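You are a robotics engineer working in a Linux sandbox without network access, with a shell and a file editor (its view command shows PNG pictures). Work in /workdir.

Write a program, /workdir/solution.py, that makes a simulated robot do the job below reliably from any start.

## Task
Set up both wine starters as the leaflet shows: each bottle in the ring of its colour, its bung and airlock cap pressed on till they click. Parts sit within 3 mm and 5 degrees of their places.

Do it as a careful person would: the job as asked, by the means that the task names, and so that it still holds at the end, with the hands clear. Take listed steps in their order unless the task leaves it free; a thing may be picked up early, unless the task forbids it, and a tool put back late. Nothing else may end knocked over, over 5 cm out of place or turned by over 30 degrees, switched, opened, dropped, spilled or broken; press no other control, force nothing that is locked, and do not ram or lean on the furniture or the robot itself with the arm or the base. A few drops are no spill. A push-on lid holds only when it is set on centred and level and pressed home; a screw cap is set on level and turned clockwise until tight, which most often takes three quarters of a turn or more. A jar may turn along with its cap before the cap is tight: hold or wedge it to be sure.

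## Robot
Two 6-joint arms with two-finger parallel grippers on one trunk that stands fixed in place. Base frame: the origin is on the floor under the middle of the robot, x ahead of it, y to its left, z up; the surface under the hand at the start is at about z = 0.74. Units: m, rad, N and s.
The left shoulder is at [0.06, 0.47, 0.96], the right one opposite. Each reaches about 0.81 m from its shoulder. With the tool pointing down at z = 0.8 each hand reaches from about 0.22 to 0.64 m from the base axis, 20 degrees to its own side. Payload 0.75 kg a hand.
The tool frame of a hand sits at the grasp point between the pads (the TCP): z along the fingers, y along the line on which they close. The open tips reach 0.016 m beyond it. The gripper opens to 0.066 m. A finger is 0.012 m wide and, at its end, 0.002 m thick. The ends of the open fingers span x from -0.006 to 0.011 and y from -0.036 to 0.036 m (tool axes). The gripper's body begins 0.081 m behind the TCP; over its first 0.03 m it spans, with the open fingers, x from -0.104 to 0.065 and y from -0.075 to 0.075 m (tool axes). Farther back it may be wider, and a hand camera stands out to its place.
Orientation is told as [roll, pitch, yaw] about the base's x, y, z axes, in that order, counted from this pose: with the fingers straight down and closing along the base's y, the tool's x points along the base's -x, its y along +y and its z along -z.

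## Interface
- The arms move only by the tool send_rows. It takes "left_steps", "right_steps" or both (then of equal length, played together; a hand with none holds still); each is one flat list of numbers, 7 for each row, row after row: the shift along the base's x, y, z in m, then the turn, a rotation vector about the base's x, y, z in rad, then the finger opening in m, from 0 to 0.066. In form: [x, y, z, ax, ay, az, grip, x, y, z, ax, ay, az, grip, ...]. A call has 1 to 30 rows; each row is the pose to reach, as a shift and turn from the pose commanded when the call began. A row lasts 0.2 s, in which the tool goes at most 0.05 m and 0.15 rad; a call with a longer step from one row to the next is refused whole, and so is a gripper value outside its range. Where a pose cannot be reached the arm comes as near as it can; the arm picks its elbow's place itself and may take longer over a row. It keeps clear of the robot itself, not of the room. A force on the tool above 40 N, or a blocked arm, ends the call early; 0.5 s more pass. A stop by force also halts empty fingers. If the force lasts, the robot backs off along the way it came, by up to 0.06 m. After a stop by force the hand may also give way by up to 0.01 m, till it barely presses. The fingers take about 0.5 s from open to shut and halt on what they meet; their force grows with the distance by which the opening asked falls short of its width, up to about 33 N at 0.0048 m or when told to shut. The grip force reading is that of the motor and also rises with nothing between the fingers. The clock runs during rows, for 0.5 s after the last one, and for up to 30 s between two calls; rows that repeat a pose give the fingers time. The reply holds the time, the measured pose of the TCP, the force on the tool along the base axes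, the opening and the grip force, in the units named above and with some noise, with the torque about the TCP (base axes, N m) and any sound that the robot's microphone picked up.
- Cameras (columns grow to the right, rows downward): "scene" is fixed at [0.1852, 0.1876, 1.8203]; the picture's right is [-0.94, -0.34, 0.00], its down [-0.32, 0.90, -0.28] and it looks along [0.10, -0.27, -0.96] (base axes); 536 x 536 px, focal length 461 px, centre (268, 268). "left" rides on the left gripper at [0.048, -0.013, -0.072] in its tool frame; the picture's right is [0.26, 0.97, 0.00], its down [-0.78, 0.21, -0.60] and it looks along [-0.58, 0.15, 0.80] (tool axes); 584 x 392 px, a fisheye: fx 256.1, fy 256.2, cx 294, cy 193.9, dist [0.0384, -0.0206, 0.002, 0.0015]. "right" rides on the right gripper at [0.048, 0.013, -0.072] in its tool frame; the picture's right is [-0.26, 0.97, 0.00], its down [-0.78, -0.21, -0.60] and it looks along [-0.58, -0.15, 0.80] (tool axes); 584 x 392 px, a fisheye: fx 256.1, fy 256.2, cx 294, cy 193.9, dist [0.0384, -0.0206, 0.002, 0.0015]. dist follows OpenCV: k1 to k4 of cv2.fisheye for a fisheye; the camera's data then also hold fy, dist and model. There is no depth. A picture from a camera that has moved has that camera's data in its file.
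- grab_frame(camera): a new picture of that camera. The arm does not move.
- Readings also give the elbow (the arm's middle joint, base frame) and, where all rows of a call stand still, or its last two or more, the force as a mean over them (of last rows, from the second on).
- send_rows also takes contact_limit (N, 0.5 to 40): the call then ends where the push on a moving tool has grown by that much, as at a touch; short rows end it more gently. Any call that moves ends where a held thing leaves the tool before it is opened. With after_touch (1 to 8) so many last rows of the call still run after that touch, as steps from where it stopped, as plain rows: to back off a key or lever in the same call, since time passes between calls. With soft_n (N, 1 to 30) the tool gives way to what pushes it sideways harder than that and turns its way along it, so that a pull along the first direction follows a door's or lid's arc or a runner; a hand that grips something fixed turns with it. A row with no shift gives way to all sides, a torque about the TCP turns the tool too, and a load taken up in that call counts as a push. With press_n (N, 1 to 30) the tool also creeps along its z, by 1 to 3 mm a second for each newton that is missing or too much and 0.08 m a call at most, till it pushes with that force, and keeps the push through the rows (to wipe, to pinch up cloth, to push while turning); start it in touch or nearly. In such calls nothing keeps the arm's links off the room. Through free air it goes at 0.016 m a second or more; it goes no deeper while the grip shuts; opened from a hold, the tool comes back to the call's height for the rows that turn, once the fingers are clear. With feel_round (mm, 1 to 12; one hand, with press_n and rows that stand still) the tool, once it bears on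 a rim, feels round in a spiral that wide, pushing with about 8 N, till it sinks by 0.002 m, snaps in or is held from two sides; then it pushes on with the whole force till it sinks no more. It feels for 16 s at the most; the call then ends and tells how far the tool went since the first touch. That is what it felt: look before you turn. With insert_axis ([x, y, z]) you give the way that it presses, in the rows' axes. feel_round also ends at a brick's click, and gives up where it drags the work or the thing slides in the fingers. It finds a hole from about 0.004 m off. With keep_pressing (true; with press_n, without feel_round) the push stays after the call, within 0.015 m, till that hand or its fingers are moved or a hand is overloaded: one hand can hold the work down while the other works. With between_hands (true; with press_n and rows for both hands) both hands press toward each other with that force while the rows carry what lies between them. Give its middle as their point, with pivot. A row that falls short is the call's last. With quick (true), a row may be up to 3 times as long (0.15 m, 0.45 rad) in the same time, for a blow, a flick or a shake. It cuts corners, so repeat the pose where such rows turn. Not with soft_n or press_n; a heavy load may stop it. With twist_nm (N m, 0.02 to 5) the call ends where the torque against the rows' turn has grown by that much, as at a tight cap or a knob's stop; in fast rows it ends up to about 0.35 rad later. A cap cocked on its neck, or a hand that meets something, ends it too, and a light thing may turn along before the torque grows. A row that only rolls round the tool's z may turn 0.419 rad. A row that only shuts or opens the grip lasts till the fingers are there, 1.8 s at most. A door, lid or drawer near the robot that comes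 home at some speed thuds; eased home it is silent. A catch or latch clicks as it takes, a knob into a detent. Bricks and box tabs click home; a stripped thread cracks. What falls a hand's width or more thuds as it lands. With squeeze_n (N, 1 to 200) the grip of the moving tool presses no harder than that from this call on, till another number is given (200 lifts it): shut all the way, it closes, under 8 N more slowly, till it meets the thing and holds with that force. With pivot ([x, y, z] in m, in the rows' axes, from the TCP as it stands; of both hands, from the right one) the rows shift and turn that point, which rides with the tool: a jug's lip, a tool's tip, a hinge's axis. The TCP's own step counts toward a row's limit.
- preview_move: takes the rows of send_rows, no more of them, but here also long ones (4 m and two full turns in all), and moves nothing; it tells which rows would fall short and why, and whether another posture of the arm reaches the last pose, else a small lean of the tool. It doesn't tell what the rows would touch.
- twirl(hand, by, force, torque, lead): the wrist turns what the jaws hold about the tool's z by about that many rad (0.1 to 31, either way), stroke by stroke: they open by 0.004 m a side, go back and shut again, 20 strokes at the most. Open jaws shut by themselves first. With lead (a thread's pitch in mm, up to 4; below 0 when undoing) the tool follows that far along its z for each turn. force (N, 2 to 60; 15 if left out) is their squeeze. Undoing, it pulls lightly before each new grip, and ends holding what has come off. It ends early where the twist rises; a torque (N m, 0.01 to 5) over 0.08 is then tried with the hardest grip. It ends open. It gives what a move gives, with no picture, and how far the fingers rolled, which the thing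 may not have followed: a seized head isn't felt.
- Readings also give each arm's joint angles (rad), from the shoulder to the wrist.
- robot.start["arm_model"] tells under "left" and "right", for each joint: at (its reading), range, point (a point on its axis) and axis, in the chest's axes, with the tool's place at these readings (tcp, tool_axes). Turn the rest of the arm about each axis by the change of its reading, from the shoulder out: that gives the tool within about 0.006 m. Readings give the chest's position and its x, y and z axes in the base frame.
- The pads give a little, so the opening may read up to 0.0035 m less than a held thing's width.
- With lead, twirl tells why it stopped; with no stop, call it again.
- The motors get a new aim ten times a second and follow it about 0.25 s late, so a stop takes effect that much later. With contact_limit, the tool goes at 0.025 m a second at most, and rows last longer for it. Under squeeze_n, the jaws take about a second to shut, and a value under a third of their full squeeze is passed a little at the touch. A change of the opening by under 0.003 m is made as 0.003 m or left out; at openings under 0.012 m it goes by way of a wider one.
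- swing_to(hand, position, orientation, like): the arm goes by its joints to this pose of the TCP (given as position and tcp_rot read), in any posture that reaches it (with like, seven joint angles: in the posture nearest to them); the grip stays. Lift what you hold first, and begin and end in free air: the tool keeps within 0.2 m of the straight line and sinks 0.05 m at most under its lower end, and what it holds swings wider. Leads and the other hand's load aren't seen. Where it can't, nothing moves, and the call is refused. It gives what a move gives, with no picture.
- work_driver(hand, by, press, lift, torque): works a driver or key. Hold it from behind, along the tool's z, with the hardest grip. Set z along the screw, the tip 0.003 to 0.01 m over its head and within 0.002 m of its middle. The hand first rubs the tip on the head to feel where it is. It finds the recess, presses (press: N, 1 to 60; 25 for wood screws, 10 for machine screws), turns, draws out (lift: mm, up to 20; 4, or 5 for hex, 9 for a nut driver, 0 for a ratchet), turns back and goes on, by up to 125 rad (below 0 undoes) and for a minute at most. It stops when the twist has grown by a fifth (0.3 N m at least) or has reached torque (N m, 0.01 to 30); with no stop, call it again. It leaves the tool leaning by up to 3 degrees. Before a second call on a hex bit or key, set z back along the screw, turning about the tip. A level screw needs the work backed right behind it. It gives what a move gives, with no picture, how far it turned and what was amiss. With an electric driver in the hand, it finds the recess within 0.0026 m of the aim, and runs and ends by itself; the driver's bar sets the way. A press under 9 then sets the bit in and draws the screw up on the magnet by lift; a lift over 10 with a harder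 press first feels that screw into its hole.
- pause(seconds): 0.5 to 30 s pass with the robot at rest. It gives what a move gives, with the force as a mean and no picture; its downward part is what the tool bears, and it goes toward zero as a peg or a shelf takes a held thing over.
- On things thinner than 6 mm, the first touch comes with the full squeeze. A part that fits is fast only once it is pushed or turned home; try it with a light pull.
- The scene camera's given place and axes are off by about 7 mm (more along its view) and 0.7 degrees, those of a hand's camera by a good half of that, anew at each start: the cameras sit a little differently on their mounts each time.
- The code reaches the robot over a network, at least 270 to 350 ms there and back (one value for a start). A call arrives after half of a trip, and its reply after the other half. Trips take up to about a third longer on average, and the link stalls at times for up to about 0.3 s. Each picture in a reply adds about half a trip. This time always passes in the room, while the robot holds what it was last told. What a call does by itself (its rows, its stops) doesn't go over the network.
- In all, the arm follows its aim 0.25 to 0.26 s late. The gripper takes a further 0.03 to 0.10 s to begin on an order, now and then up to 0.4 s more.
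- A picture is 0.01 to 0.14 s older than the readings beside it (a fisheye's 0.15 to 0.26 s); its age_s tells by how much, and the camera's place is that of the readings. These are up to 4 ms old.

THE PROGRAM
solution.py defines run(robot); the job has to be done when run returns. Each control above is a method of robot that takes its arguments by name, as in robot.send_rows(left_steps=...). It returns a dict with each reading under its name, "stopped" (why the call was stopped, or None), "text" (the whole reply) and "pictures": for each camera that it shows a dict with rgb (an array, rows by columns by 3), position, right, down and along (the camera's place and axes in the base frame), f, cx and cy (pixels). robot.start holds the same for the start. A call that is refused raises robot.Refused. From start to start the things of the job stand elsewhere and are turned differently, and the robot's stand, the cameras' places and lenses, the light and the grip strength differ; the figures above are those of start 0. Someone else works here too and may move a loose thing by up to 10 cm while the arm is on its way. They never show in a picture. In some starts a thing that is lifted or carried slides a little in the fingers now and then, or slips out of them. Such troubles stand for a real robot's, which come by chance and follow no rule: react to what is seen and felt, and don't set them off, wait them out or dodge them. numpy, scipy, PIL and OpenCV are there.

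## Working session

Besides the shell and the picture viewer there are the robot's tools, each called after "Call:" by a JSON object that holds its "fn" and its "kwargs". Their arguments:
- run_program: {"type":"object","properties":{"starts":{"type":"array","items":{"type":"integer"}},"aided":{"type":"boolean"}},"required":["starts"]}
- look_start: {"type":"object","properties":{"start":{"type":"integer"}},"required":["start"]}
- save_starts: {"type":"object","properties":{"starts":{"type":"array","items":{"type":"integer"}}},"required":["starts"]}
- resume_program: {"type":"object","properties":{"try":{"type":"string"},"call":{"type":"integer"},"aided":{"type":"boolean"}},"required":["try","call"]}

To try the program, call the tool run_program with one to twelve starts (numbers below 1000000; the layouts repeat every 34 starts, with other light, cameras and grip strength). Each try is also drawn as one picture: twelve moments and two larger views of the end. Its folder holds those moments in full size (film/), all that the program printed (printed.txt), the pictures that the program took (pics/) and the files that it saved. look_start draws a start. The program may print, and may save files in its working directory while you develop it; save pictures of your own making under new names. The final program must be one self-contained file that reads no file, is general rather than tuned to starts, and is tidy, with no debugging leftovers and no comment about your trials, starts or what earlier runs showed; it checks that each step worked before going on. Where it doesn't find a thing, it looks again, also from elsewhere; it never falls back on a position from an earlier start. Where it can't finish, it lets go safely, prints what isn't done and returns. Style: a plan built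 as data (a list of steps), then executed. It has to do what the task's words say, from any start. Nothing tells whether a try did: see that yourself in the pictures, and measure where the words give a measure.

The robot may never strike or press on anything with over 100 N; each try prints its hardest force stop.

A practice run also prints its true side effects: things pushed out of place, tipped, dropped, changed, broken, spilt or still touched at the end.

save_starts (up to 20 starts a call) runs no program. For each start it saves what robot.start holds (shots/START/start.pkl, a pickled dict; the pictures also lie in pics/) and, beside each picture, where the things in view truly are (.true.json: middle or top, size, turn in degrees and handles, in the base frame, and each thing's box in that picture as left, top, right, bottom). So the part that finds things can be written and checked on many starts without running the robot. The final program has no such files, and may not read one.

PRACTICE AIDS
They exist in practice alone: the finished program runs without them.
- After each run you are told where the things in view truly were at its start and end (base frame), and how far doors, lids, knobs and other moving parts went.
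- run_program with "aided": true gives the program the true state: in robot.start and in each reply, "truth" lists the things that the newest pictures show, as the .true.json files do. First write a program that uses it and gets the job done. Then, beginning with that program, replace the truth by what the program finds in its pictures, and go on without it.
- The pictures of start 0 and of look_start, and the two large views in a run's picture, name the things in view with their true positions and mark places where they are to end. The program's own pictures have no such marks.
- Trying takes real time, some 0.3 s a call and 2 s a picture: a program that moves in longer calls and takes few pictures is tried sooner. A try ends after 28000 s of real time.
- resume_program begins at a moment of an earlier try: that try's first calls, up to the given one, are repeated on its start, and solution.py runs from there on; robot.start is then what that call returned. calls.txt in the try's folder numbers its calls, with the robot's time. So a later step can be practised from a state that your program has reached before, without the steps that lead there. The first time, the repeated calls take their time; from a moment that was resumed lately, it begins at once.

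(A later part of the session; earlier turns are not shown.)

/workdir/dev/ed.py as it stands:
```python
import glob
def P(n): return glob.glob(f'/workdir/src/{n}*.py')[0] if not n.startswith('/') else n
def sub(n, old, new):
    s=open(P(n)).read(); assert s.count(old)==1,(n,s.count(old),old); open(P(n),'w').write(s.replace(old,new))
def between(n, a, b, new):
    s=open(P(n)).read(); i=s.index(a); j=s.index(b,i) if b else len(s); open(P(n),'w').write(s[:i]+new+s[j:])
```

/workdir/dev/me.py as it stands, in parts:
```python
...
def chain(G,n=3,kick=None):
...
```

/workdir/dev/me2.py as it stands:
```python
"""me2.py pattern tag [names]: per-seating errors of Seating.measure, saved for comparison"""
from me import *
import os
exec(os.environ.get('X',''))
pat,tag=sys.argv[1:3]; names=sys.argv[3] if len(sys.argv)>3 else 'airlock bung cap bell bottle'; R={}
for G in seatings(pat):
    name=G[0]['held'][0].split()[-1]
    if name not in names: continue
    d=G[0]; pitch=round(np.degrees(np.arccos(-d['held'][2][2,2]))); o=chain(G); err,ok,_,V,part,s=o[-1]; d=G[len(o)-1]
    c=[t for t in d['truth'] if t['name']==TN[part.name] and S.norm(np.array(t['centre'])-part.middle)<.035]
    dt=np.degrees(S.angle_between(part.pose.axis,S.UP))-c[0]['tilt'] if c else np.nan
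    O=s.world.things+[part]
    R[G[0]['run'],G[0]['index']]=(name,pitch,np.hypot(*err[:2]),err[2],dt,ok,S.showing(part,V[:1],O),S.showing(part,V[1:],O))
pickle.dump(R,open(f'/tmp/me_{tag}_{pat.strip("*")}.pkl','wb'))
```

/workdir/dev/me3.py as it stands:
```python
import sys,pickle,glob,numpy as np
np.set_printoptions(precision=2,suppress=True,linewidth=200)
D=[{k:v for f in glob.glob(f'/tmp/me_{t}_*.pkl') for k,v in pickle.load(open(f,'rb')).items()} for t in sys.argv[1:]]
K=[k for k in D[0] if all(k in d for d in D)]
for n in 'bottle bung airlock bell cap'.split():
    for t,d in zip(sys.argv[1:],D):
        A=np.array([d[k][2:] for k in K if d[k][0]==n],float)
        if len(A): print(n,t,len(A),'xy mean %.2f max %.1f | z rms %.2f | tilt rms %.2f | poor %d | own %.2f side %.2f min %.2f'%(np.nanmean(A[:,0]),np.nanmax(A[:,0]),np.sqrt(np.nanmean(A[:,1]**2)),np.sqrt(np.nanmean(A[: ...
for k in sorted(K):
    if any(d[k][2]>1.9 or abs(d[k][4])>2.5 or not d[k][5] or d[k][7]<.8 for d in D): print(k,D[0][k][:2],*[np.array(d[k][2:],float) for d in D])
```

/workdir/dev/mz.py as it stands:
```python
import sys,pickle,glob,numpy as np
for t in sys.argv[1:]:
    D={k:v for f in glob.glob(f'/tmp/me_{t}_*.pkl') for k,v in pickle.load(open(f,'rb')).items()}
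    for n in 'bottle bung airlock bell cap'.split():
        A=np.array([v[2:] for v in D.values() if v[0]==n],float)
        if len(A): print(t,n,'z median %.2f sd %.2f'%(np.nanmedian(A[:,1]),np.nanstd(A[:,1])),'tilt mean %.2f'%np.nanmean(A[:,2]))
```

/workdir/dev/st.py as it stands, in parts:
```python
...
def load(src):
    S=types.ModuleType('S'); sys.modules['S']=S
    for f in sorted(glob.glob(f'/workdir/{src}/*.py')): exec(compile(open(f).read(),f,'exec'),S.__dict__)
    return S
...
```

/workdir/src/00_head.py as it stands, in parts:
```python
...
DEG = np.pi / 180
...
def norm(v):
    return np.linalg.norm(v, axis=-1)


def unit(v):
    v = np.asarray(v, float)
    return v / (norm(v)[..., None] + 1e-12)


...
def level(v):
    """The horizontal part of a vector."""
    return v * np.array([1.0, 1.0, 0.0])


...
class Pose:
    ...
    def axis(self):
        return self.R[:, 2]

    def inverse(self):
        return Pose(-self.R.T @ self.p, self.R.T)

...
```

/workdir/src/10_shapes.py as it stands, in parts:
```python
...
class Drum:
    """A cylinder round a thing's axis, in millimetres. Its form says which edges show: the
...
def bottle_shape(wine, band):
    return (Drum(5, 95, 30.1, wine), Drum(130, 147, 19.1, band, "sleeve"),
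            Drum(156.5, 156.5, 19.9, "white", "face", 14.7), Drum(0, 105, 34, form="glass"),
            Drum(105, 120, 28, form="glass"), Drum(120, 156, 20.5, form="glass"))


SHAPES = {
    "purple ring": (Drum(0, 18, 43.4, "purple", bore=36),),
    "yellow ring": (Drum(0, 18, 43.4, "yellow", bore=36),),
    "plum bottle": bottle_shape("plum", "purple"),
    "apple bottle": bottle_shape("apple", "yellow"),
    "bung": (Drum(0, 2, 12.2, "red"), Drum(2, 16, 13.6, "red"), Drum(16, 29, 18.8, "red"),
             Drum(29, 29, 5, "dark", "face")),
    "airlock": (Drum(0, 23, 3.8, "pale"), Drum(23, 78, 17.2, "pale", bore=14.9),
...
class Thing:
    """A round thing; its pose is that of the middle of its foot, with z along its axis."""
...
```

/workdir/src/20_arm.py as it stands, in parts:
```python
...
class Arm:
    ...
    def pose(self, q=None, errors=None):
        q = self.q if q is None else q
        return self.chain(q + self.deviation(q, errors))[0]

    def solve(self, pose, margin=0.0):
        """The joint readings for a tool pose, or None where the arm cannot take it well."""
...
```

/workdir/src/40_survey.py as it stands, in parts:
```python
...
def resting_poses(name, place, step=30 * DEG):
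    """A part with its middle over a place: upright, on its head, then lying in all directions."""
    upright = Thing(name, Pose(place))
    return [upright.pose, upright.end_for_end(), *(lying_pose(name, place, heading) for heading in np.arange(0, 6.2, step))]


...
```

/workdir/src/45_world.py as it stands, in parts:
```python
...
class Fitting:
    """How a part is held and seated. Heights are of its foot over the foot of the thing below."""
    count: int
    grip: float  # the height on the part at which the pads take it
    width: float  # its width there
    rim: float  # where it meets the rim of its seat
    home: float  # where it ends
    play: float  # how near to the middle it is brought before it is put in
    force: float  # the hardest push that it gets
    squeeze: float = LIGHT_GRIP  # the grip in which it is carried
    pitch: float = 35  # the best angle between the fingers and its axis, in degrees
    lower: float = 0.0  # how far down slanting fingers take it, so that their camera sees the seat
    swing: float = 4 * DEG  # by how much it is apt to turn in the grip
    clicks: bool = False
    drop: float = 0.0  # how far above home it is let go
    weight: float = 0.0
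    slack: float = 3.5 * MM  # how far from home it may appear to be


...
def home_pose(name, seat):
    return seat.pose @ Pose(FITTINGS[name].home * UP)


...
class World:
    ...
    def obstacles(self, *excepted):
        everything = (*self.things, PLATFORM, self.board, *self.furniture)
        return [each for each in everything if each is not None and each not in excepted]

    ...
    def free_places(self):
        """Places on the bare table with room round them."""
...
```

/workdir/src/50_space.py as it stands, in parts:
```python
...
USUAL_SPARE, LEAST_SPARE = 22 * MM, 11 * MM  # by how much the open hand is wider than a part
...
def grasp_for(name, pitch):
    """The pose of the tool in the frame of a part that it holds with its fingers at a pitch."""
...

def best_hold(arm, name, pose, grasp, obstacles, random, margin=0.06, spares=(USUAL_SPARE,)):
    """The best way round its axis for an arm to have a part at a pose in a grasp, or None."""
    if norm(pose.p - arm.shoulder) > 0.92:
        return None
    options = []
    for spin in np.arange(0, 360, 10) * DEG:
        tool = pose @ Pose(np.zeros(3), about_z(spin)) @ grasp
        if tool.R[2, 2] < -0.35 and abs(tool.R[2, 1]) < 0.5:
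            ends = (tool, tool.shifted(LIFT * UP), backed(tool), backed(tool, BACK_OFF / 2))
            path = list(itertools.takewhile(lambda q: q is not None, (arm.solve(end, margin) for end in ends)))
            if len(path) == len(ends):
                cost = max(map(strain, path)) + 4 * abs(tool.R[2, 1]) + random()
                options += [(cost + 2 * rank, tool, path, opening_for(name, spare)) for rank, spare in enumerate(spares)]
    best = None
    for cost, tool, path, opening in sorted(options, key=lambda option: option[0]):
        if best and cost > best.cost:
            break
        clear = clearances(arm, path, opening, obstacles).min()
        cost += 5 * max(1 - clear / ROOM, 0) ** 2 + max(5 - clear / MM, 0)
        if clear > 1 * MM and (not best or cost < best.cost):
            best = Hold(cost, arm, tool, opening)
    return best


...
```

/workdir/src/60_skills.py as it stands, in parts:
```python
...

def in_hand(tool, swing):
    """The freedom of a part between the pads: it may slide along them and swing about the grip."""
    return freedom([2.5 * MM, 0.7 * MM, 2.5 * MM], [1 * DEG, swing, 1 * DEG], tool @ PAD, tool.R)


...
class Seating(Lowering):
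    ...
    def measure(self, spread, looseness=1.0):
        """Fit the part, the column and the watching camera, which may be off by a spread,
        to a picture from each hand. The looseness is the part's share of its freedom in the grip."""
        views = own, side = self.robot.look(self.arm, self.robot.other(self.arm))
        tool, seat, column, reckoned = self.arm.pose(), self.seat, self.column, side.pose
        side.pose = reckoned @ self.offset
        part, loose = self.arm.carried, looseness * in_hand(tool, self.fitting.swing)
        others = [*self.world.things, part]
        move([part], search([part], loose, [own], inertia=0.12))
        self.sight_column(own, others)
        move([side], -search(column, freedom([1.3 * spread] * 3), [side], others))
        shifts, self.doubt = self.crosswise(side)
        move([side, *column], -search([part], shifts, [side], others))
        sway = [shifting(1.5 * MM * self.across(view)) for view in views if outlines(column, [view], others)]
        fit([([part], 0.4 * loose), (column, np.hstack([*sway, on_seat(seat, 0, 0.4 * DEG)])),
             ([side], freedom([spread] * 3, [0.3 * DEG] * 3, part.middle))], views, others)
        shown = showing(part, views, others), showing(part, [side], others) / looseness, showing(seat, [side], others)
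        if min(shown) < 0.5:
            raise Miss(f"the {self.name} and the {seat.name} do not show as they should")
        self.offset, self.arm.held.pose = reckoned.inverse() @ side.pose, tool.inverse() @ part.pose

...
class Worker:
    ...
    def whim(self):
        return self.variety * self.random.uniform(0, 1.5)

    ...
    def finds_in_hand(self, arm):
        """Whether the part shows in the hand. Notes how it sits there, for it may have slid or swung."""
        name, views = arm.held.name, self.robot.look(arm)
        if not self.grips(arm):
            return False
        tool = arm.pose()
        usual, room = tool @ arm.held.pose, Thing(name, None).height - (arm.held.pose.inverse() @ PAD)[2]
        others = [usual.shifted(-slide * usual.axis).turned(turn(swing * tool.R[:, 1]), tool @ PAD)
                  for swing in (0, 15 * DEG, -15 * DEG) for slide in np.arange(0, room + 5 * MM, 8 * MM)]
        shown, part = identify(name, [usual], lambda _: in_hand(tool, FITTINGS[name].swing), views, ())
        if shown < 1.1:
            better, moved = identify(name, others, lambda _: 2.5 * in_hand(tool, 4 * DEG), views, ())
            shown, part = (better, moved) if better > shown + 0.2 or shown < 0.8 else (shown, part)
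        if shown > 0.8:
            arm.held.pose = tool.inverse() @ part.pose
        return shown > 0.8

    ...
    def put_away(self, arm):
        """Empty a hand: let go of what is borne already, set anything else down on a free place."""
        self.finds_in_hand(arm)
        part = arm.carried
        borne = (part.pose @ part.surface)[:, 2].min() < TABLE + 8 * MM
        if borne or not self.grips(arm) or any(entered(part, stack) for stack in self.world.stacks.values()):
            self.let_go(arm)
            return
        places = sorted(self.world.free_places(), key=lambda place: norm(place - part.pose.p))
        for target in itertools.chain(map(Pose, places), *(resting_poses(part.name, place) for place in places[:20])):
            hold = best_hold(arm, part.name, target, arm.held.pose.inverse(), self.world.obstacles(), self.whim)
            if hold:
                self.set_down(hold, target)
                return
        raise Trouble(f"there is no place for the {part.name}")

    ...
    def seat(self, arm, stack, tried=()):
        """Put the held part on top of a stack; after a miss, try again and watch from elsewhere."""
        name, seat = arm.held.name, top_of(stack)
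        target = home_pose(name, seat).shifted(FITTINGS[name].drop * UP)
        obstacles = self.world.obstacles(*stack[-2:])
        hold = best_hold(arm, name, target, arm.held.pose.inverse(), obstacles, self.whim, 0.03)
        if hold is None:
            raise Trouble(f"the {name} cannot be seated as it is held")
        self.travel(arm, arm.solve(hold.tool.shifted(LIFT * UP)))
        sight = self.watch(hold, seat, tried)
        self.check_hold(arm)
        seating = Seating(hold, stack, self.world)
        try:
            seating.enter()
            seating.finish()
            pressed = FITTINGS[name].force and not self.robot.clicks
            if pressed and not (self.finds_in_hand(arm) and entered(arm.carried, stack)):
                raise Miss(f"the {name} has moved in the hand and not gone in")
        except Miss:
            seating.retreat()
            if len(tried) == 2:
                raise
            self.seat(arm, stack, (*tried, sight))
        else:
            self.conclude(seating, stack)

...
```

```bash
cd /workdir/dev && python3 - <<'E'
from ed import *
between('10','    "airlock": (Drum','    "bell": (Drum','''    "airlock": (Drum(1.4, 24.2, 3.75, "pale"), Drum(24.2, 78, 17.2, "pale", bore=14.6),
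                Drum(49.3, 50.7, 17.5, "dark", "sleeve"), Drum(28.3, 62, 4.9, "dark", "sleeve"),
                Drum(77.4, 77.4, 17.5, "white", "face", 14.5)),
''')
E
(python3 me2.py '033*' c0 & python3 me2.py '02*' c0; wait)
cat > x1.py <<'E'
D=S.Drum
S.SHAPES['bung']=(D(.8,3.4,11.5,'red'),D(3.4,16.2,13.45,'red'),D(16.2,29,18.8,'red'),D(29,29,5.1,'dark','face'))
S.SHAPES['bell']=(D(.8,29.4,11.2,'pale'),)
for n,(w,b) in {'plum bottle':('plum','purple'),'apple bottle':('apple','yellow')}.items():
    S.SHAPES[n]=(D(5.5,94.5,30.5,w),D(128.8,146.6,18.85,b,'sleeve'),*S.SHAPES[n][2:])
E
(X="exec(open('x1.py').read())" python3 me2.py '033*' c1 & X="exec(open('x1.py').read())" python3 me2.py '02*' c1; wait); python3 me3.py old c0 c1; python3 mz.py c0 c1
```

```text
bottle old 48 xy mean 1.44 max 4.0 | z rms 1.79 | tilt rms 0.62 | poor 0 | own 1.60 side 1.78 min 1.31
bottle c0 48 xy mean 1.44 max 4.0 | z rms 1.79 | tilt rms 0.62 | poor 0 | own 1.60 side 1.78 min 1.31
bottle c1 48 xy mean 1.17 max 2.9 | z rms 1.55 | tilt rms 0.50 | poor 0 | own 1.92 side 2.21 min 1.57
bung old 48 xy mean 0.83 max 1.6 | z rms 1.00 | tilt rms 0.78 | poor 0 | own 1.33 side 1.68 min 1.28
bung c0 48 xy mean 0.83 max 1.6 | z rms 1.00 | tilt rms 0.78 | poor 0 | own 1.33 side 1.68 min 1.28
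bung c1 48 xy mean 0.86 max 1.7 | z rms 0.64 | tilt rms 0.76 | poor 0 | own 1.69 side 1.91 min 1.70
airlock old 51 xy mean 1.17 max 2.5 | z rms 1.52 | tilt rms 1.86 | poor 0 | own 1.44 side 1.41 min 0.61
airlock c0 51 xy mean 0.63 max 1.6 | z rms 0.54 | tilt rms 0.44 | poor 0 | own 1.69 side 1.75 min 0.87
airlock c1 51 xy mean 0.63 max 1.5 | z rms 0.86 | tilt rms 0.54 | poor 1 | own 1.67 side 1.75 min 0.48
bell old 46 xy mean 0.79 max 2.3 | z rms 0.67 | tilt rms 1.94 | poor 1 | own 1.00 side 1.26 min 0.28
bell c0 46 xy mean 0.67 max 1.4 | z rms 0.46 | tilt rms 1.88 | poor 0 | own 1.47 side 1.37 min 0.59
bell c1 46 xy mean 0.73 max 1.5 | z rms 0.49 | tilt rms 1.84 | poor 1 | own 1.52 side 1.40 min 0.26
cap old 45 xy mean 0.78 max 1.7 | z rms 0.77 | tilt rms 0.87 | poor 0 | own 1.85 side 1.80 min 0.71
cap c0 45 xy mean 0.75 max 1.5 | z rms 0.95 | tilt rms 0.92 | poor 0 | own 1.70 side 1.79 min 1.41
cap c1 45 xy mean 0.75 max 1.6 | z rms 0.96 | tilt rms 0.91 | poor 0 | own 1.70 side 1.77 min 1.29
('024_start12', 298) ('airlock', 38) [ 0.84  0.45 -2.81  1.    1.7   1.03] [ 0.43 -0.11  0.15  1.    1.49  1.56] [ 0.39 -0.13  0.16  1.    1.5   1.57]
('024_start12', 503) ('bell', 58) [ 2.   -2.92  2.17  1.    1.42  1.6 ] [ 1.43 -0.68  2.19  1.    1.38  1.56] [ 1.49 -0.67  2.19  1.    1.5   1.55]
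('024_start13', 299) ('airlock', 46) [ 1.27  3.41 -3.72  1.    1.5   0.61] [ 1.26  0.11 -0.28  1.    1.8   0.87] [ 1.51  4.98 -2.23  0.    0.75  0.48]
('024_start3', 80) ('bottle', 64) [ 2.1  -1.64 -0.14  1.    1.83  1.33] [ 2.1  -1.64 -0.14  1.    1.83  1.33] [ 1.75 -1.53  0.08  1.    1.92  1.57]
('024_start3', 127) ('bottle', 28) [1.9  0.11 0.33 1.   1.6  2.57] [1.9  0.11 0.33 1.   1.6  2.57] [ 1.36 -0.14  0.17  1.    1.82  2.62]
('024_start3', 291) ('airlock', 38) [ 2.06  0.49 -0.64  1.    1.11  1.08] [ 0.65 -0.34  0.96  1.    1.18  1.33] [ 0.61 -0.28  0.97  1.    1.19  1.45]
('024_start3', 345) ('airlock', 36) [2.01 1.45 0.98 1.   1.01 1.14] [ 0.64 -0.34  0.16  1.    1.37  1.36] [ 0.62 -0.28  0.15  1.    1.38  1.36]
('024_start3', 401) ('bell', 34) [ 0.39 -0.05 -1.73  1.    1.42  0.76] [ 0.51  0.4  -1.72  1.    1.42  1.21] [ 0.67  0.43 -1.72  1.    1.45  1.17]
('024_start4', 131) ('bottle', 44) [ 2.65 -1.55  0.37  1.    2.07  1.76] [ 2.65 -1.55  0.37  1.    2.07  1.76] [ 2.04 -1.38  0.29  1.    2.59  2.51]
('024_start4', 295) ('airlock', 57) [ 1.53  0.28 -5.57  1.    1.4   1.23] [ 0.43 -0.79  0.1   1.    1.94  1.67] [ 0.52 -0.72  0.05  1.    1.94  1.63]
('024_start4', 570) ('cap', 55) [ 1.09 -2.17  0.02  1.    1.56  0.71] [0.71 0.68 0.09 1.   1.58 1.58] [0.7  0.68 0.07 1.   1.58 1.49]
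('024_start6', 433) ('bell', 42) [ 0.46  0.07 -3.33  1.    1.46  0.96] [ 0.23  0.71 -3.31  1.    1.62  1.02] [ 0.24  0.64 -3.34  1.    1.59  1.03]
('024_start7', 81) ('bottle', 36) [ 3.99 -3.07  0.47  1.    1.28  1.64] [ 3.99 -3.07  0.47  1.    1.28  1.64] [ 1.72 -1.81  0.57  1.    1.5   2.08]
('024_start7', 302) ('airlock', 45) [ 0.65  0.58 -3.11  1.    1.68  1.07] [ 0.71 -0.66 -1.32  1.    1.75  1.96] [ 0.7  -0.67 -1.3   1.    1.75  1.99]
('024_start9', 79) ('bottle', 54) [ 2.4  -1.37 -0.25  1.    1.6   1.41] [ 2.4  -1.37 -0.25  1.    1.6   1.41] [ 2.23 -1.65 -0.22  1.    2.07  2.06]
('027_start15', 453) ('bell', 42) [ 1.35 -0.27 -2.61  1.    1.3   0.77] [ 1.27  0.22 -2.58  1.    1.41  1.13] [ 1.38  0.27 -2.57  1.    1.58  1.26]
('027_start15', 509) ('bell', 42) [ 0.51 -0.28 -2.82  1.    0.94  1.36] [ 0.63 -0.08 -2.75  1.    1.55  1.62] [ 0.67 -0.05 -2.83  1.    1.64  1.57]
('027_start17', 136) ('bottle', 54) [ 2.56 -1.8  -1.13  1.    2.08  1.54] [ 2.56 -1.8  -1.13  1.    2.08  1.54] [ 1.63 -1.66 -0.64  1.    2.5   1.99]
('027_start17', 464) ('bell', 61) [ 1.45 -0.25 -3.78  1.    1.19  1.4 ] [ 1.23 -0.13 -3.62  1.    1.42  1.41] [ 1.25 -0.04 -3.77  1.    1.3   1.52]
('027_start18', 684) ('airlock', 56) [ 0.81  2.51 -2.97  1.    1.75  1.24] [ 0.61  0.46 -0.15  1.    2.08  1.59] [ 0.62  0.45 -0.13  1.    2.06  1.61]
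('027_start20', 303) ('airlock', 45) [ 0.6   1.36 -3.2   1.    1.79  0.98] [ 0.63  0.13 -0.12  1.    2.14  1.78] [ 0.63  0.21 -0.11  1.    2.15  1.79]
('027_start20', 472) ('bell', 60) [ 0.75 -0.74 -3.14  1.    1.12  1.18] [ 1.07 -0.48 -2.98  1.    1.47  1.18] [ 1.47 -0.48 -2.95  1.    1.55  1.2 ]
('027_start21', 80) ('bottle', 35) [ 2.35 -2.22  0.6   1.    1.56  1.41] [ 2.35 -2.22  0.6   1.    1.56  1.41] [ 1.68 -1.95  0.52  1.    1.82  1.76]
('027_start23', 357) ('airlock', 56) [ 1.9   3.5  -4.45  1.    1.48  0.81] [ 0.66  0.64 -0.25  1.    2.11  1.88] [ 0.61  0.67 -0.2   1.    2.11  1.9 ]
('027_start23', 764) ('bell', 41) [ 0.94  0.65 -3.11  1.    1.09  1.65] [ 0.53  1.06 -3.07  1.    1.09  1.65] [ 0.38  0.99 -2.95  1.    1.05  1.64]
('027_start25', 187) ('bung', 48) [ 0.54  1.16 -3.48  1.    1.55  1.67] [ 0.54  1.16 -3.48  1.    1.55  1.67] [ 0.57  0.75 -3.2   1.    1.61  1.78]
('027_start25', 331) ('airlock', 27) [2.52 2.81 0.45 1.   1.38 1.36] [1.56 0.08 0.46 1.   1.68 1.36] [1.5  0.31 0.46 1.   1.68 1.36]
('027_start25', 390) ('airlock', 58) [ 0.63  1.83 -3.04  1.    1.41  1.12] [ 0.52 -0.04 -0.06  1.    1.76  1.68] [ 0.51  0.01 -0.06  1.    1.76  1.69]
('033_start43', 82) ('bottle', 55) [ 2.15 -1.69  0.01  1.    1.53  1.41] [ 2.15 -1.69  0.01  1.    1.53  1.41] [ 2.04 -1.57 -0.16  1.    2.25  2.12]
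('033_start43', 306) ('airlock', 47) [ 0.11  2.02 -2.54  1.    1.78  0.7 ] [0.07 0.38 0.69 1.   1.92 1.71] [0.1  0.45 0.7  1.   1.93 1.78]
('033_start43', 482) ('bell', 35) [2.31 1.96 0.34 0.   1.64 0.28] [ 0.29 -0.46  0.37  1.    1.61  0.96] [1.3  0.84 0.34 0.   1.55 0.26]
('033_start46', 474) ('airlock', 70) [ 1.43  1.99 -4.5   1.    1.53  0.67] [ 0.7  -0.07 -0.37  1.    2.08  1.61] [ 0.66 -0.04 -0.31  1.    2.11  1.62]
('033_start51', 136) ('bottle', 54) [ 3.34 -2.05 -0.5   1.    1.69  1.88] [ 3.34 -2.05 -0.5   1.    1.69  1.88] [ 2.89 -1.77 -0.55  1.    2.45  2.1 ]
('033_start51', 310) ('airlock', 26) [2.09 1.93 0.65 1.   1.36 1.65] [1.24 0.27 0.24 1.   1.73 1.69] [1.26 0.38 0.23 1.   1.72 1.74]
('033_start51', 369) ('airlock', 37) [ 1.92  2.04 -0.04  1.    1.4   1.51] [ 0.64  0.42 -0.11  1.    1.74  1.73] [ 0.65  0.51 -0.11  1.    1.74  1.69]
('033_start51', 496) ('bell', 61) [ 1.25 -0.69 -4.2   1.    1.54  1.59] [ 0.56 -0.4  -4.16  1.    1.55  1.59] [ 0.68 -0.35 -4.26  1.    1.5   1.61]
('033_start54', 485) ('bell', 47) [ 0.68  0.94 -7.34  1.    1.24  0.64] [ 0.77  0.72 -7.02  1.    0.91  0.59] [ 1.18  0.65 -6.5   1.    0.97  0.74]
('033_start56', 82) ('bottle', 35) [ 3.74 -2.4  -0.15  1.    1.36  1.67] [ 3.74 -2.4  -0.15  1.    1.36  1.67] [ 2.33 -1.76 -0.02  1.    1.62  2.07]
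('033_start56', 303) ('airlock', 26) [2.06 1.23 0.35 1.   1.49 1.85] [ 1.03 -0.57 -0.27  1.    1.73  2.06] [ 1.01 -0.47 -0.27  1.    1.73  2.07]
c0 bottle z median -1.64 sd 0.73 tilt mean 0.21
c0 bung z median 0.83 sd 0.46 tilt mean -0.31
c0 airlock z median -0.17 sd 0.49 tilt mean -0.03
c0 bell z median 0.03 sd 0.45 tilt mean -1.05
c0 cap z median 0.86 sd 0.46 tilt mean 0.41
c1 bottle z median -1.57 sd 0.52 tilt mean 0.14
c1 bung z median 0.54 sd 0.36 tilt mean 0.25
c1 airlock z median -0.16 sd 0.85 tilt mean -0.06
c1 bell z median 0.24 sd 0.47 tilt mean -1.05
c1 cap z median 0.91 sd 0.45 tilt mean 0.42
```

```bash
cd /workdir/dev && python3 - <<'E'
from ed import *
sub('10','Drum(5, 95, 30.1, wine), Drum(130, 147, 19.1, band, "sleeve")','Drum(5.5, 94.5, 30.5, wine), Drum(128.8, 146.6, 18.9, band, "sleeve")')
sub('10','''(Drum(0, 2, 12.2, "red"), Drum(2, 16, 13.6, "red"), Drum(16, 29, 18.8, "red"),
             Drum(29, 29, 5, "dark", "face"))''','''(Drum(0.8, 3.4, 11.5, "red"), Drum(3.4, 16.2, 13.5, "red"), Drum(16.2, 29, 18.8, "red"),
             Drum(29, 29, 5.1, "dark", "face"))''')
E
run(){ X="import dataclasses; S.FITTINGS['bell']=dataclasses.replace(S.FITTINGS['bell'],swing=$2*S.DEG)" python3 me2.py '0*' $1 bell; }
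(run s04 0.4 & run s2 2; wait); (run s4 4 & run s1 1; wait);  python3 me3.py s04 s1 s2 s4 | cut -c1-250;  python3 mz.py s04 s1 s2 s4
```

```text
bell s04 46 xy mean 0.67 max 1.5 | z rms 0.47 | tilt rms 1.89 | poor 0 | own 1.47 side 1.37 min 0.62
bell s1 46 xy mean 0.67 max 1.4 | z rms 0.47 | tilt rms 1.88 | poor 0 | own 1.47 side 1.38 min 0.65
bell s2 46 xy mean 0.65 max 1.3 | z rms 0.48 | tilt rms 1.72 | poor 0 | own 1.48 side 1.38 min 0.70
bell s4 46 xy mean 0.66 max 1.3 | z rms 0.48 | tilt rms 1.50 | poor 0 | own 1.47 side 1.38 min 0.97
('024_start3', 488) ('bell', 43) [ 1.17  0.51 -1.38  1.    1.23  1.18] [ 1.2   0.48 -1.52  1.    1.24  1.24] [ 1.13  0.54 -2.01  1.    1.26  1.14] [ 1.13  0.53 -2.67  1.    1.27  1.13]
('024_start6', 433) ('bell', 42) [ 0.25  0.74 -3.32  1.    1.62  1.02] [ 0.25  0.74 -3.22  1.    1.62  1.02] [ 0.23  0.76 -2.81  1.    1.6   1.02] [ 0.21  0.75 -2.05  1.    1.61  1.01]
('027_start15', 453) ('bell', 42) [ 1.27  0.24 -2.57  1.    1.42  1.13] [ 1.28  0.25 -2.52  1.    1.41  1.14] [ 1.28  0.25 -2.34  1.    1.42  1.15] [ 1.28  0.23 -2.13  1.    1.43  1.17]
('027_start15', 509) ('bell', 42) [ 0.63 -0.06 -2.75  1.    1.55  1.62] [ 0.62 -0.06 -2.62  1.    1.55  1.62] [ 0.61 -0.03 -2.2   1.    1.55  1.63] [ 0.64  0.01 -1.61  1.    1.44  1.57]
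('027_start17', 464) ('bell', 61) [ 1.24 -0.14 -3.62  1.    1.42  1.41] [ 1.23 -0.14 -3.65  1.    1.42  1.41] [ 1.23 -0.14 -3.75  1.    1.44  1.41] [ 1.21 -0.15 -3.79  1.    1.44  1.42]
('027_start20', 472) ('bell', 60) [ 1.15 -0.5  -2.96  1.    1.4   1.12] [ 1.14 -0.51 -3.24  1.    1.44  1.17] [ 1.06 -0.5  -3.4   1.    1.43  1.22] [ 1.08 -0.52 -3.53  1.    1.41  1.27]
('027_start23', 764) ('bell', 41) [ 0.52  1.03 -3.08  1.    1.09  1.65] [ 0.53  1.07 -3.05  1.    1.11  1.65] [ 0.53  1.08 -3.    1.    1.11  1.65] [ 0.51  1.03 -2.82  1.    1.09  1.65]
('033_start51', 496) ('bell', 61) [ 0.55 -0.41 -4.15  1.    1.54  1.63] [ 0.58 -0.42 -4.06  1.    1.54  1.6 ] [ 0.6  -0.43 -3.61  1.    1.59  1.6 ] [ 0.56 -0.48 -3.1   1.    1.66  1.6 ]
('033_start54', 485) ('bell', 47) [ 0.77  0.71 -7.13  1.    0.87  0.62] [ 0.63  0.77 -7.16  1.    0.9   0.65] [ 0.61  0.81 -5.52  1.    1.    0.7 ] [ 1.3   0.64 -0.96  1.    0.9   1.02]
s04 bell z median 0.03 sd 0.46 tilt mean -1.05
s1 bell z median 0.02 sd 0.45 tilt mean -1.11
s2 bell z median 0.03 sd 0.47 tilt mean -1.16
s4 bell z median 0.03 sd 0.47 tilt mean -1.08
```

```bash
cd /workdir/dev && python3 - <<'E'
import pickle,glob,numpy as np
np.set_printoptions(precision=1,suppress=True,linewidth=200)
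D=[{k:v for f in glob.glob(f'/tmp/me_{t}_*.pkl') for k,v in pickle.load(open(f,'rb')).items()} for t in ('s04','s2','s4')]
for k in D[0]:
    if k[0][:3]=='033': print(k,D[0][k][1],*[np.array(d[k][2:],float)[[0,2,5]] for d in D])
E
grep -h -A14 "PICK bell" ../runs/033_start54/trace.txt | cut -c1-150 | head -60
```

```text
('033_start43', 429) 44 [ 0.5 -1.5  1.1] [ 0.5 -1.5  1.1] [ 0.5 -1.7  1.1]
('033_start43', 482) 35 [0.3 0.4 1. ] [0.3 0.4 1. ] [0.3 0.4 1. ]
('033_start43', 489) 35 [ 0.7 -0.3  1.5] [ 0.7 -0.5  1.5] [ 0.7 -0.7  1.5]
('033_start45', 437) 35 [ 1.  -0.6  1.6] [ 0.9 -0.7  1.6] [ 1.  -0.8  1.6]
('033_start45', 489) 35 [ 0.9 -0.2  1.6] [ 0.9 -0.3  1.5] [ 0.9 -0.3  1.5]
('033_start49', 458) 44 [0.6 0.1 1.2] [ 0.5 -0.8  1.3] [ 0.5 -1.4  1.3]
('033_start49', 511) 44 [0.1 0.1 1.5] [ 0.1 -0.2  1.5] [ 0.1 -0.2  1.5]
('033_start51', 439) 35 [ 0.7 -1.9  1.6] [ 0.7 -1.5  1.5] [ 0.8 -1.4  1.6]
('033_start51', 496) 61 [ 0.6 -4.2  1.6] [ 0.6 -3.6  1.6] [ 0.6 -3.1  1.6]
('033_start54', 426) 35 [ 0.9 -1.8  1.5] [ 0.9 -1.9  1.5] [ 0.9 -1.6  1.5]
('033_start54', 485) 47 [ 0.8 -7.1  0.6] [ 0.6 -5.5  0.7] [ 1.3 -1.   1. ]
('033_start55', 455) 35 [ 0.6 -1.4  1.5] [ 0.5 -0.9  1.6] [ 0.5 -0.5  1.5]
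('033_start55', 510) 56 [1.  0.5 1.5] [0.9 0.1 1.5] [1.  0.1 1.4]
('033_start55', 538) 56 [0.6 0.4 1. ] [0.5 0.3 1.1] [0.5 0.3 1. ]
('033_start56', 484) 35 [ 0.4 -0.4  1.3] [ 0.3 -1.7  1.4] [ 0.2 -1.2  1.3]
('033_start56', 545) 34 [ 0.6 -0.   1.7] [ 0.6 -0.2  1.7] [ 0.7 -0.3  1.7]
[392 711s] PICK bell left cost 1.0 pitch 35 [ 316.2 -167.5  740.4]
[398 728s]     fit 79 bell:1.8
[398 728s]   found [ 315.8 -165.   739.5] tilt0.3
[401 732s]     fit 80 bell:1.8
[401 732s]   found [ 316.  -165.5  739. ] tilt0.5
[401 732s]   WAY False bell fit 80 tilt 0 true 0
[404 737s]     fit 81 bell:1.5
[404 737s]   found [ 315.7 -165.9  738.8] tilt0.5
[405 738s]       step miss [ 0.4 -0.5 -1. ]
[406 740s]       step miss [ 0.6  0.7 -1.3]
[407 741s]       step miss [ 0.7  1.5 -1.5]
[408 742s]       step miss [0.5 0.5 0.4]
[409 744s]       step miss [ 0.5 -1.   1. ]
[410 745s]       step miss [ 0.5  1.2 -0.6]
[411 746s]       step miss [-0.6  0.4 -0.3]
--
[457 826s] PICK bell right cost 1.0 pitch 55 [ 687.3 -168.6  740.3]
[462 840s]     fit 90 bell:1.6
[462 840s]   found [ 683.1 -171.9  740. ] tilt0.3
[465 844s]     fit 91 bell:1.4
[465 844s]   found [ 683.4 -171.7  740. ] tilt0.6
[465 844s]   WAY False bell fit 91 tilt 1 true 0
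[468 848s]     fit 92 bell:1.5
[468 848s]   found [ 683.4 -171.4  740. ] tilt0.8
[469 850s]       step miss [ 0.6 -0.7  0.3]
[470 852s]       step miss [-1.3 -0.1 -1.8]
[471 853s]       step miss [0.3 0.3 0.8]
[474 858s]     fit 93 bell:1.2
[474 858s]   hold True pad-on-part h24.6 r5.0 tilt0.4 gap21.8 true [3.9 0.3 1.9] tilt 0
[477 862s]     fit 94 bell:1.2
[477 862s]   hold True pad-on-part h24.4 r4.7 tilt1.5 gap21.8 true [4.3 0.9 1.3] tilt 0
```

```bash
cd /workdir/dev && python3 - <<'E'
from ed import *
sub('60','def in_hand(tool, swing):','def in_hand(tool, swing=4 * DEG):')
sub('60','looseness * in_hand(tool, self.fitting.swing)','looseness * in_hand(tool)')
sub('60','2.5 * in_hand(tool, 4 * DEG)','2.5 * in_hand(tool)')
sub('45','# by how much it is apt to turn in the grip','# by how much a single look may turn it in the grip')
sub('50','''def best_hold(arm, name, pose, grasp, obstacles, random, margin=0.06, spares=(USUAL_SPARE,)):
    """The best way round its axis for an arm to have a part at a pose in a grasp, or None."""
''','''def best_hold(arm, name, pose, grasp, obstacles, random, reserve=1.0, spares=(USUAL_SPARE,)):
    """The best way round its axis for an arm to have a part at a pose in a grasp, or None.
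    The reserve keeps the joints off their ends and the fingers from lying level."""
''')
sub('50','if tool.R[2, 2] < -0.35 and','if tool.R[2, 2] < -0.35 * reserve and')
sub('50','(arm.solve(end, margin) for end in ends)','(arm.solve(end, 0.06 * reserve) for end in ends)')
sub('60','obstacles, self.whim, 0.03)','obstacles, self.whim, 0.4)')
sub('60','''        places = sorted(self.world.free_places(), key=lambda place: norm(place - part.pose.p))
        for target in itertools.chain(map(Pose, places), *(resting_poses(part.name, place) for place in places[:20])):
            hold = best_hold(arm, part.name, target, arm.held.pose.inverse(), self.world.obstacles(), self.whim)
''','''        handy = arm.shoulder + 0.45 * unit(level(part.pose.p - arm.shoulder))
        places = sorted(self.world.free_places(), key=lambda place: norm(place - handy))
        for target in itertools.chain(map(Pose, places), *(resting_poses(part.name, place) for place in places[:60])):
            hold = best_hold(arm, part.name, target, arm.held.pose.inverse(), self.world.obstacles(), self.whim)
''')
E
cat > t1.py <<'E'
from st import *
import time,itertools
S=load('src'); np.set_printoptions(precision=3,suppress=True)
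arms,world=pickle.load(open('st_033_start46_519.pkl','rb')); arm=arms[1]
tool=arm.pose(); held0=arm.held.pose
def find(arm):
    part=arm.carried
    handy=arm.shoulder+.45*S.unit(S.level(part.pose.p-arm.shoulder))
    places=sorted(world.free_places(),key=lambda p:S.norm(p-handy)); t0=time.process_time()
    for n,target in enumerate(itertools.chain(map(S.Pose,places),*(S.resting_poses(part.name,p) for p in places[:60]))):
        h=S.best_hold(arm,part.name,target,arm.held.pose.inverse(),world.obstacles(),lambda:0)
        if h: return n,target.p,target.axis[2].round(1),round(h.cost,1),round(time.process_time()-t0,1)
    return None,round(time.process_time()-t0,1)
print(find(arm))
st=world.stacks['yellow']; print(S.best_hold(arm,'airlock',S.home_pose('airlock',st[-1]),held0.inverse(),world.obstacles(*st[-2:]),lambda:0,.4))
for name in ('apple bottle','bung','airlock','bell','cap'):
    for pitch in (-130,-90,-55,-20,0,35,55,65,75,90,110,130,150,180):
        arm.held=S.Thing(name,S.grasp_for(name,pitch).inverse()); print(name,pitch,find(arm),flush=True)
E
python3 t1.py
```

```text
(258, array([ 0.341, -0.17 ,  0.758]), np.float64(0.0), np.float64(0.2), 0.1)
Hold(cost=np.float64(1.6767790242480844), arm=<S.Arm object at 0x7fd5e0ec0a50>, tool=Pose(p=array([0.605, 0.022, 0.947]), R=array([[-0.061, -0.948,  0.311],
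       [-0.263,  0.316,  0.912],
       [-0.963, -0.026, -0.269]])), opening=0.056)
apple bottle -130 (257, array([ 0.41 , -0.17 ,  0.896]), np.float64(-1.0), np.float64(0.4), 0.1)
apple bottle -90 (258, array([ 0.302, -0.17 ,  0.774]), np.float64(-0.0), np.float64(0.8), 0.1)
apple bottle -55 (0, array([ 0.38, -0.14,  0.74]), np.float64(1.0), np.float64(0.2), 0.0)
apple bottle -20 (0, array([ 0.38, -0.14,  0.74]), np.float64(1.0), np.float64(0.1), 0.0)
apple bottle 0 (0, array([ 0.38, -0.14,  0.74]), np.float64(1.0), np.float64(0.0), 0.0)
apple bottle 35 (0, array([ 0.38, -0.14,  0.74]), np.float64(1.0), np.float64(0.2), 0.0)
apple bottle 55 (0, array([ 0.38, -0.17,  0.74]), np.float64(1.0), np.float64(0.3), 0.0)
apple bottle 65 (0, array([ 0.38, -0.17,  0.74]), np.float64(1.0), np.float64(0.4), 0.0)
apple bottle 75 (258, array([ 0.332, -0.17 ,  0.774]), np.float64(-0.0), np.float64(1.2), 0.1)
apple bottle 90 (258, array([ 0.332, -0.17 ,  0.774]), np.float64(-0.0), np.float64(0.7), 0.1)
apple bottle 110 (258, array([ 0.332, -0.2  ,  0.774]), np.float64(-0.0), np.float64(0.1), 0.1)
apple bottle 130 (258, array([ 0.332, -0.2  ,  0.774]), np.float64(-0.0), np.float64(0.5), 0.1)
apple bottle 150 (257, array([ 0.41 , -0.2  ,  0.896]), np.float64(-1.0), np.float64(0.2), 0.1)
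apple bottle 180 (257, array([ 0.41 , -0.2  ,  0.896]), np.float64(-1.0), np.float64(0.0), 0.1)
bung -130 (257, array([ 0.38 , -0.17 ,  0.769]), np.float64(-1.0), np.float64(1.3), 0.1)
bung -90 (258, array([ 0.367, -0.17 ,  0.752]), np.float64(0.4), np.float64(0.3), 0.1)
bung -55 (258, array([ 0.367, -0.17 ,  0.752]), np.float64(0.4), np.float64(0.3), 4.4)
bung -20 (0, array([ 0.38, -0.17,  0.74]), np.float64(1.0), np.float64(0.0), 0.0)
bung 0 (0, array([ 0.38, -0.17,  0.74]), np.float64(1.0), np.float64(0.0), 0.0)
bung 35 (0, array([ 0.38, -0.17,  0.74]), np.float64(1.0), np.float64(0.3), 0.0)
bung 55 (0, array([ 0.38, -0.17,  0.74]), np.float64(1.0), np.float64(0.4), 0.0)
bung 65 (0, array([ 0.38, -0.17,  0.74]), np.float64(1.0), np.float64(5.2), 0.0)
bung 75 (258, array([ 0.367, -0.17 ,  0.752]), np.float64(0.4), np.float64(0.1), 0.1)
bung 90 (258, array([ 0.367, -0.17 ,  0.752]), np.float64(0.4), np.float64(0.2), 0.1)
bung 110 (258, array([ 0.367, -0.17 ,  0.752]), np.float64(0.4), np.float64(0.5), 0.1)
bung 130 (261, array([ 0.41 , -0.183,  0.752]), np.float64(0.4), np.float64(7.7), 0.1)
bung 150 (257, array([ 0.41 , -0.17 ,  0.769]), np.float64(-1.0), np.float64(1.1), 0.1)
bung 180 (257, array([ 0.41 , -0.17 ,  0.769]), np.float64(-1.0), np.float64(0.7), 0.1)
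airlock -130 (257, array([ 0.38 , -0.17 ,  0.818]), np.float64(-1.0), np.float64(0.3), 0.1)
airlock -90 (258, array([ 0.341, -0.17 ,  0.758]), np.float64(0.0), np.float64(0.3), 0.1)
airlock -55 (0, array([ 0.38, -0.17,  0.74]), np.float64(1.0), np.float64(1.7), 0.0)
airlock -20 (0, array([ 0.38, -0.17,  0.74]), np.float64(1.0), np.float64(0.0), 0.0)
airlock 0 (0, array([ 0.38, -0.17,  0.74]), np.float64(1.0), np.float64(0.0), 0.0)
airlock 35 (0, array([ 0.38, -0.17,  0.74]), np.float64(1.0), np.float64(0.3), 0.0)
airlock 55 (0, array([ 0.38, -0.17,  0.74]), np.float64(1.0), np.float64(0.3), 0.0)
airlock 65 (0, array([ 0.38, -0.17,  0.74]), np.float64(1.0), np.float64(0.6), 0.0)
airlock 75 (258, array([ 0.341, -0.17 ,  0.758]), np.float64(0.0), np.float64(0.1), 0.1)
airlock 90 (258, array([ 0.371, -0.17 ,  0.758]), np.float64(0.0), np.float64(0.1), 0.1)
airlock 110 (258, array([ 0.371, -0.17 ,  0.758]), np.float64(0.0), np.float64(0.2), 0.1)
airlock 130 (257, array([ 0.41 , -0.17 ,  0.818]), np.float64(-1.0), np.float64(0.9), 0.1)
airlock 150 (257, array([ 0.41 , -0.17 ,  0.818]), np.float64(-1.0), np.float64(0.1), 0.1)
airlock 180 (257, array([ 0.41 , -0.17 ,  0.818]), np.float64(-1.0), np.float64(0.0), 0.1)
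bell -130 (257, array([ 0.38 , -0.17 ,  0.769]), np.float64(-1.0), np.float64(1.3), 0.1)
bell -90 (258, array([ 0.365, -0.17 ,  0.751]), np.float64(0.0), np.float64(0.8), 0.1)
bell -55 (258, array([ 0.365, -0.17 ,  0.751]), np.float64(0.0), np.float64(2.4), 4.4)
bell -20 (0, array([ 0.38, -0.17,  0.74]), np.float64(1.0), np.float64(0.0), 0.0)
bell 0 (0, array([ 0.38, -0.17,  0.74]), np.float64(1.0), np.float64(0.0), 0.0)
bell 35 (0, array([ 0.38, -0.17,  0.74]), np.float64(1.0), np.float64(0.3), 0.0)
bell 55 (0, array([ 0.38, -0.17,  0.74]), np.float64(1.0), np.float64(0.4), 0.0)
bell 65 (0, array([ 0.38, -0.17,  0.74]), np.float64(1.0), np.float64(3.9), 0.0)
bell 75 (258, array([ 0.365, -0.17 ,  0.751]), np.float64(0.0), np.float64(0.8), 0.1)
bell 90 (258, array([ 0.365, -0.17 ,  0.751]), np.float64(0.0), np.float64(0.7), 0.1)
bell 110 (258, array([ 0.365, -0.17 ,  0.751]), np.float64(0.0), np.float64(1.0), 0.1)
bell 130 (258, array([ 0.395, -0.17 ,  0.751]), np.float64(0.0), np.float64(1.2), 0.1)
bell 150 (257, array([ 0.41 , -0.17 ,  0.769]), np.float64(-1.0), np.float64(1.1), 0.1)
bell 180 (257, array([ 0.41 , -0.17 ,  0.769]), np.float64(-1.0), np.float64(0.7), 0.1)
cap -130 (257, array([ 0.38 , -0.17 ,  0.752]), np.float64(-1.0), np.float64(1.3), 0.1)
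cap -90 (258, array([ 0.374, -0.17 ,  0.761]), np.float64(0.0), np.float64(0.3), 0.1)
cap -55 (258, array([ 0.374, -0.17 ,  0.761]), np.float64(0.0), np.float64(0.9), 4.4)
cap -20 (0, array([ 0.38, -0.17,  0.74]), np.float64(1.0), np.float64(0.9), 0.1)
cap 0 (0, array([ 0.38, -0.17,  0.74]), np.float64(1.0), np.float64(0.7), 0.1)
cap 35 (0, array([ 0.38, -0.17,  0.74]), np.float64(1.0), np.float64(1.2), 0.0)
cap 55 (0, array([ 0.38, -0.17,  0.74]), np.float64(1.0), np.float64(3.0), 0.0)
cap 65 (258, array([ 0.374, -0.17 ,  0.761]), np.float64(0.0), np.float64(0.1), 1.8)
cap 75 (258, array([ 0.374, -0.17 ,  0.761]), np.float64(0.0), np.float64(0.1), 0.1)
cap 90 (258, array([ 0.374, -0.17 ,  0.761]), np.float64(0.0), np.float64(0.1), 0.1)
cap 110 (258, array([ 0.374, -0.17 ,  0.761]), np.float64(0.0), np.float64(0.2), 0.1)
cap 130 (258, array([ 0.374, -0.17 ,  0.761]), np.float64(0.0), np.float64(0.4), 0.1)
cap 150 (257, array([ 0.38 , -0.17 ,  0.752]), np.float64(-1.0), np.float64(1.0), 0.1)
cap 180 (257, array([ 0.38 , -0.17 ,  0.752]), np.float64(-1.0), np.float64(0.7), 0.1)
```

```bash
cd /workdir/dev && python3 - <<'E'
from ed import *
sub('60','key=lambda place: norm(place - handy))','key=lambda place: norm(place - handy) + 0.1 * self.whim())')
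E
cat inv.py; ls ../runs | sed 's/_start.*//' | sort | uniq -c | tail -14; df -h /workdir | tail -1
```

```text
# ---- development: turn one part of each named kind over by relays, photograph, then do the job
_wwr = wrong_way_round
def _photos(w, part, truth_up):
    """look at a part as a pick would, from several finger angles"""
    for pitch in (18, 35, 55, 65, 90, 115, 130, 145, 162):
        holds = [h for h in (best_hold(a, part.name, part.pose, grasp_for(part.name, pitch), w.world.obstacles(part), w.whim) for a in w.arms) if h]
        if holds:
            h = min(holds, key=lambda h: h.cost)
            try:
                w.park(w.robot.other(h.arm)); w.travel(h.arm, h.arm.solve(backed(h.tool, BACK_OFF / 2))); h.arm.grip(h.opening)
                w.find_again(h.arm, part, 4 * MM); _say('PHOTO', part.name, 'fit', len(_FITS) - 1, 'right', truth_up)
            except Trouble as e: _say('no photo', e)
def _turn_over(w, name):
    global wrong_way_round
    wrong_way_round = lambda *a: False
    part = min((p for p in w.world.loose if p.name == name), key=lambda p: norm(p.pose.p - [0.42, -0.1, TABLE]))
    if name in BORES: _photos(w, part, 1)
    for pose_z in (0, -1):
        places = sorted(w.world.free_places(), key=lambda p: norm(p - [0.42, -0.1, TABLE]))[:12]
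        poses = [q for p in places for q in (resting_poses(name, p, 45 * DEG)[2:] if pose_z == 0 else resting_poses(name, p)[1:2])]
        ob = w.world.obstacles(part)
        moves = list(itertools.islice(filter(None, (best_move(w.arms, part, q, (ob, ob), False, w.whim) for q in poses)), 8))
        m = min(moves, key=lambda m: m.cost); _say('TURN', name, f'{m.cost:.1f}', m.target.p * 1e3, m.target.axis)
        w.reach_for(m.pick, part); w.carry_out(m, None); part = w.world.loose[-1]
        if name in BORES: _photos(w, part, 1)
def _prepare(controls):
    global wrong_way_round, Worker
    w = Worker(controls); w.survey()
    for name in INVERT:
        try: _turn_over(w, name)
        except (Trouble, ValueError) as e: _say('TURN FAILED', name, repr(e)); w.survey()
    wrong_way_round = _wwr; _say('PREPARED')
    Worker = lambda c: w
    _run0(controls)
_run0 = _run; _run = _prepare
      2 020
      2 021
      2 022
      4 023
      8 024
      1 025
      4 026
      8 027
      4 028
      8 029
      1 030
      6 031
      6 032
      8 033
/dev/vda        252G   11G   71G  14% /
```

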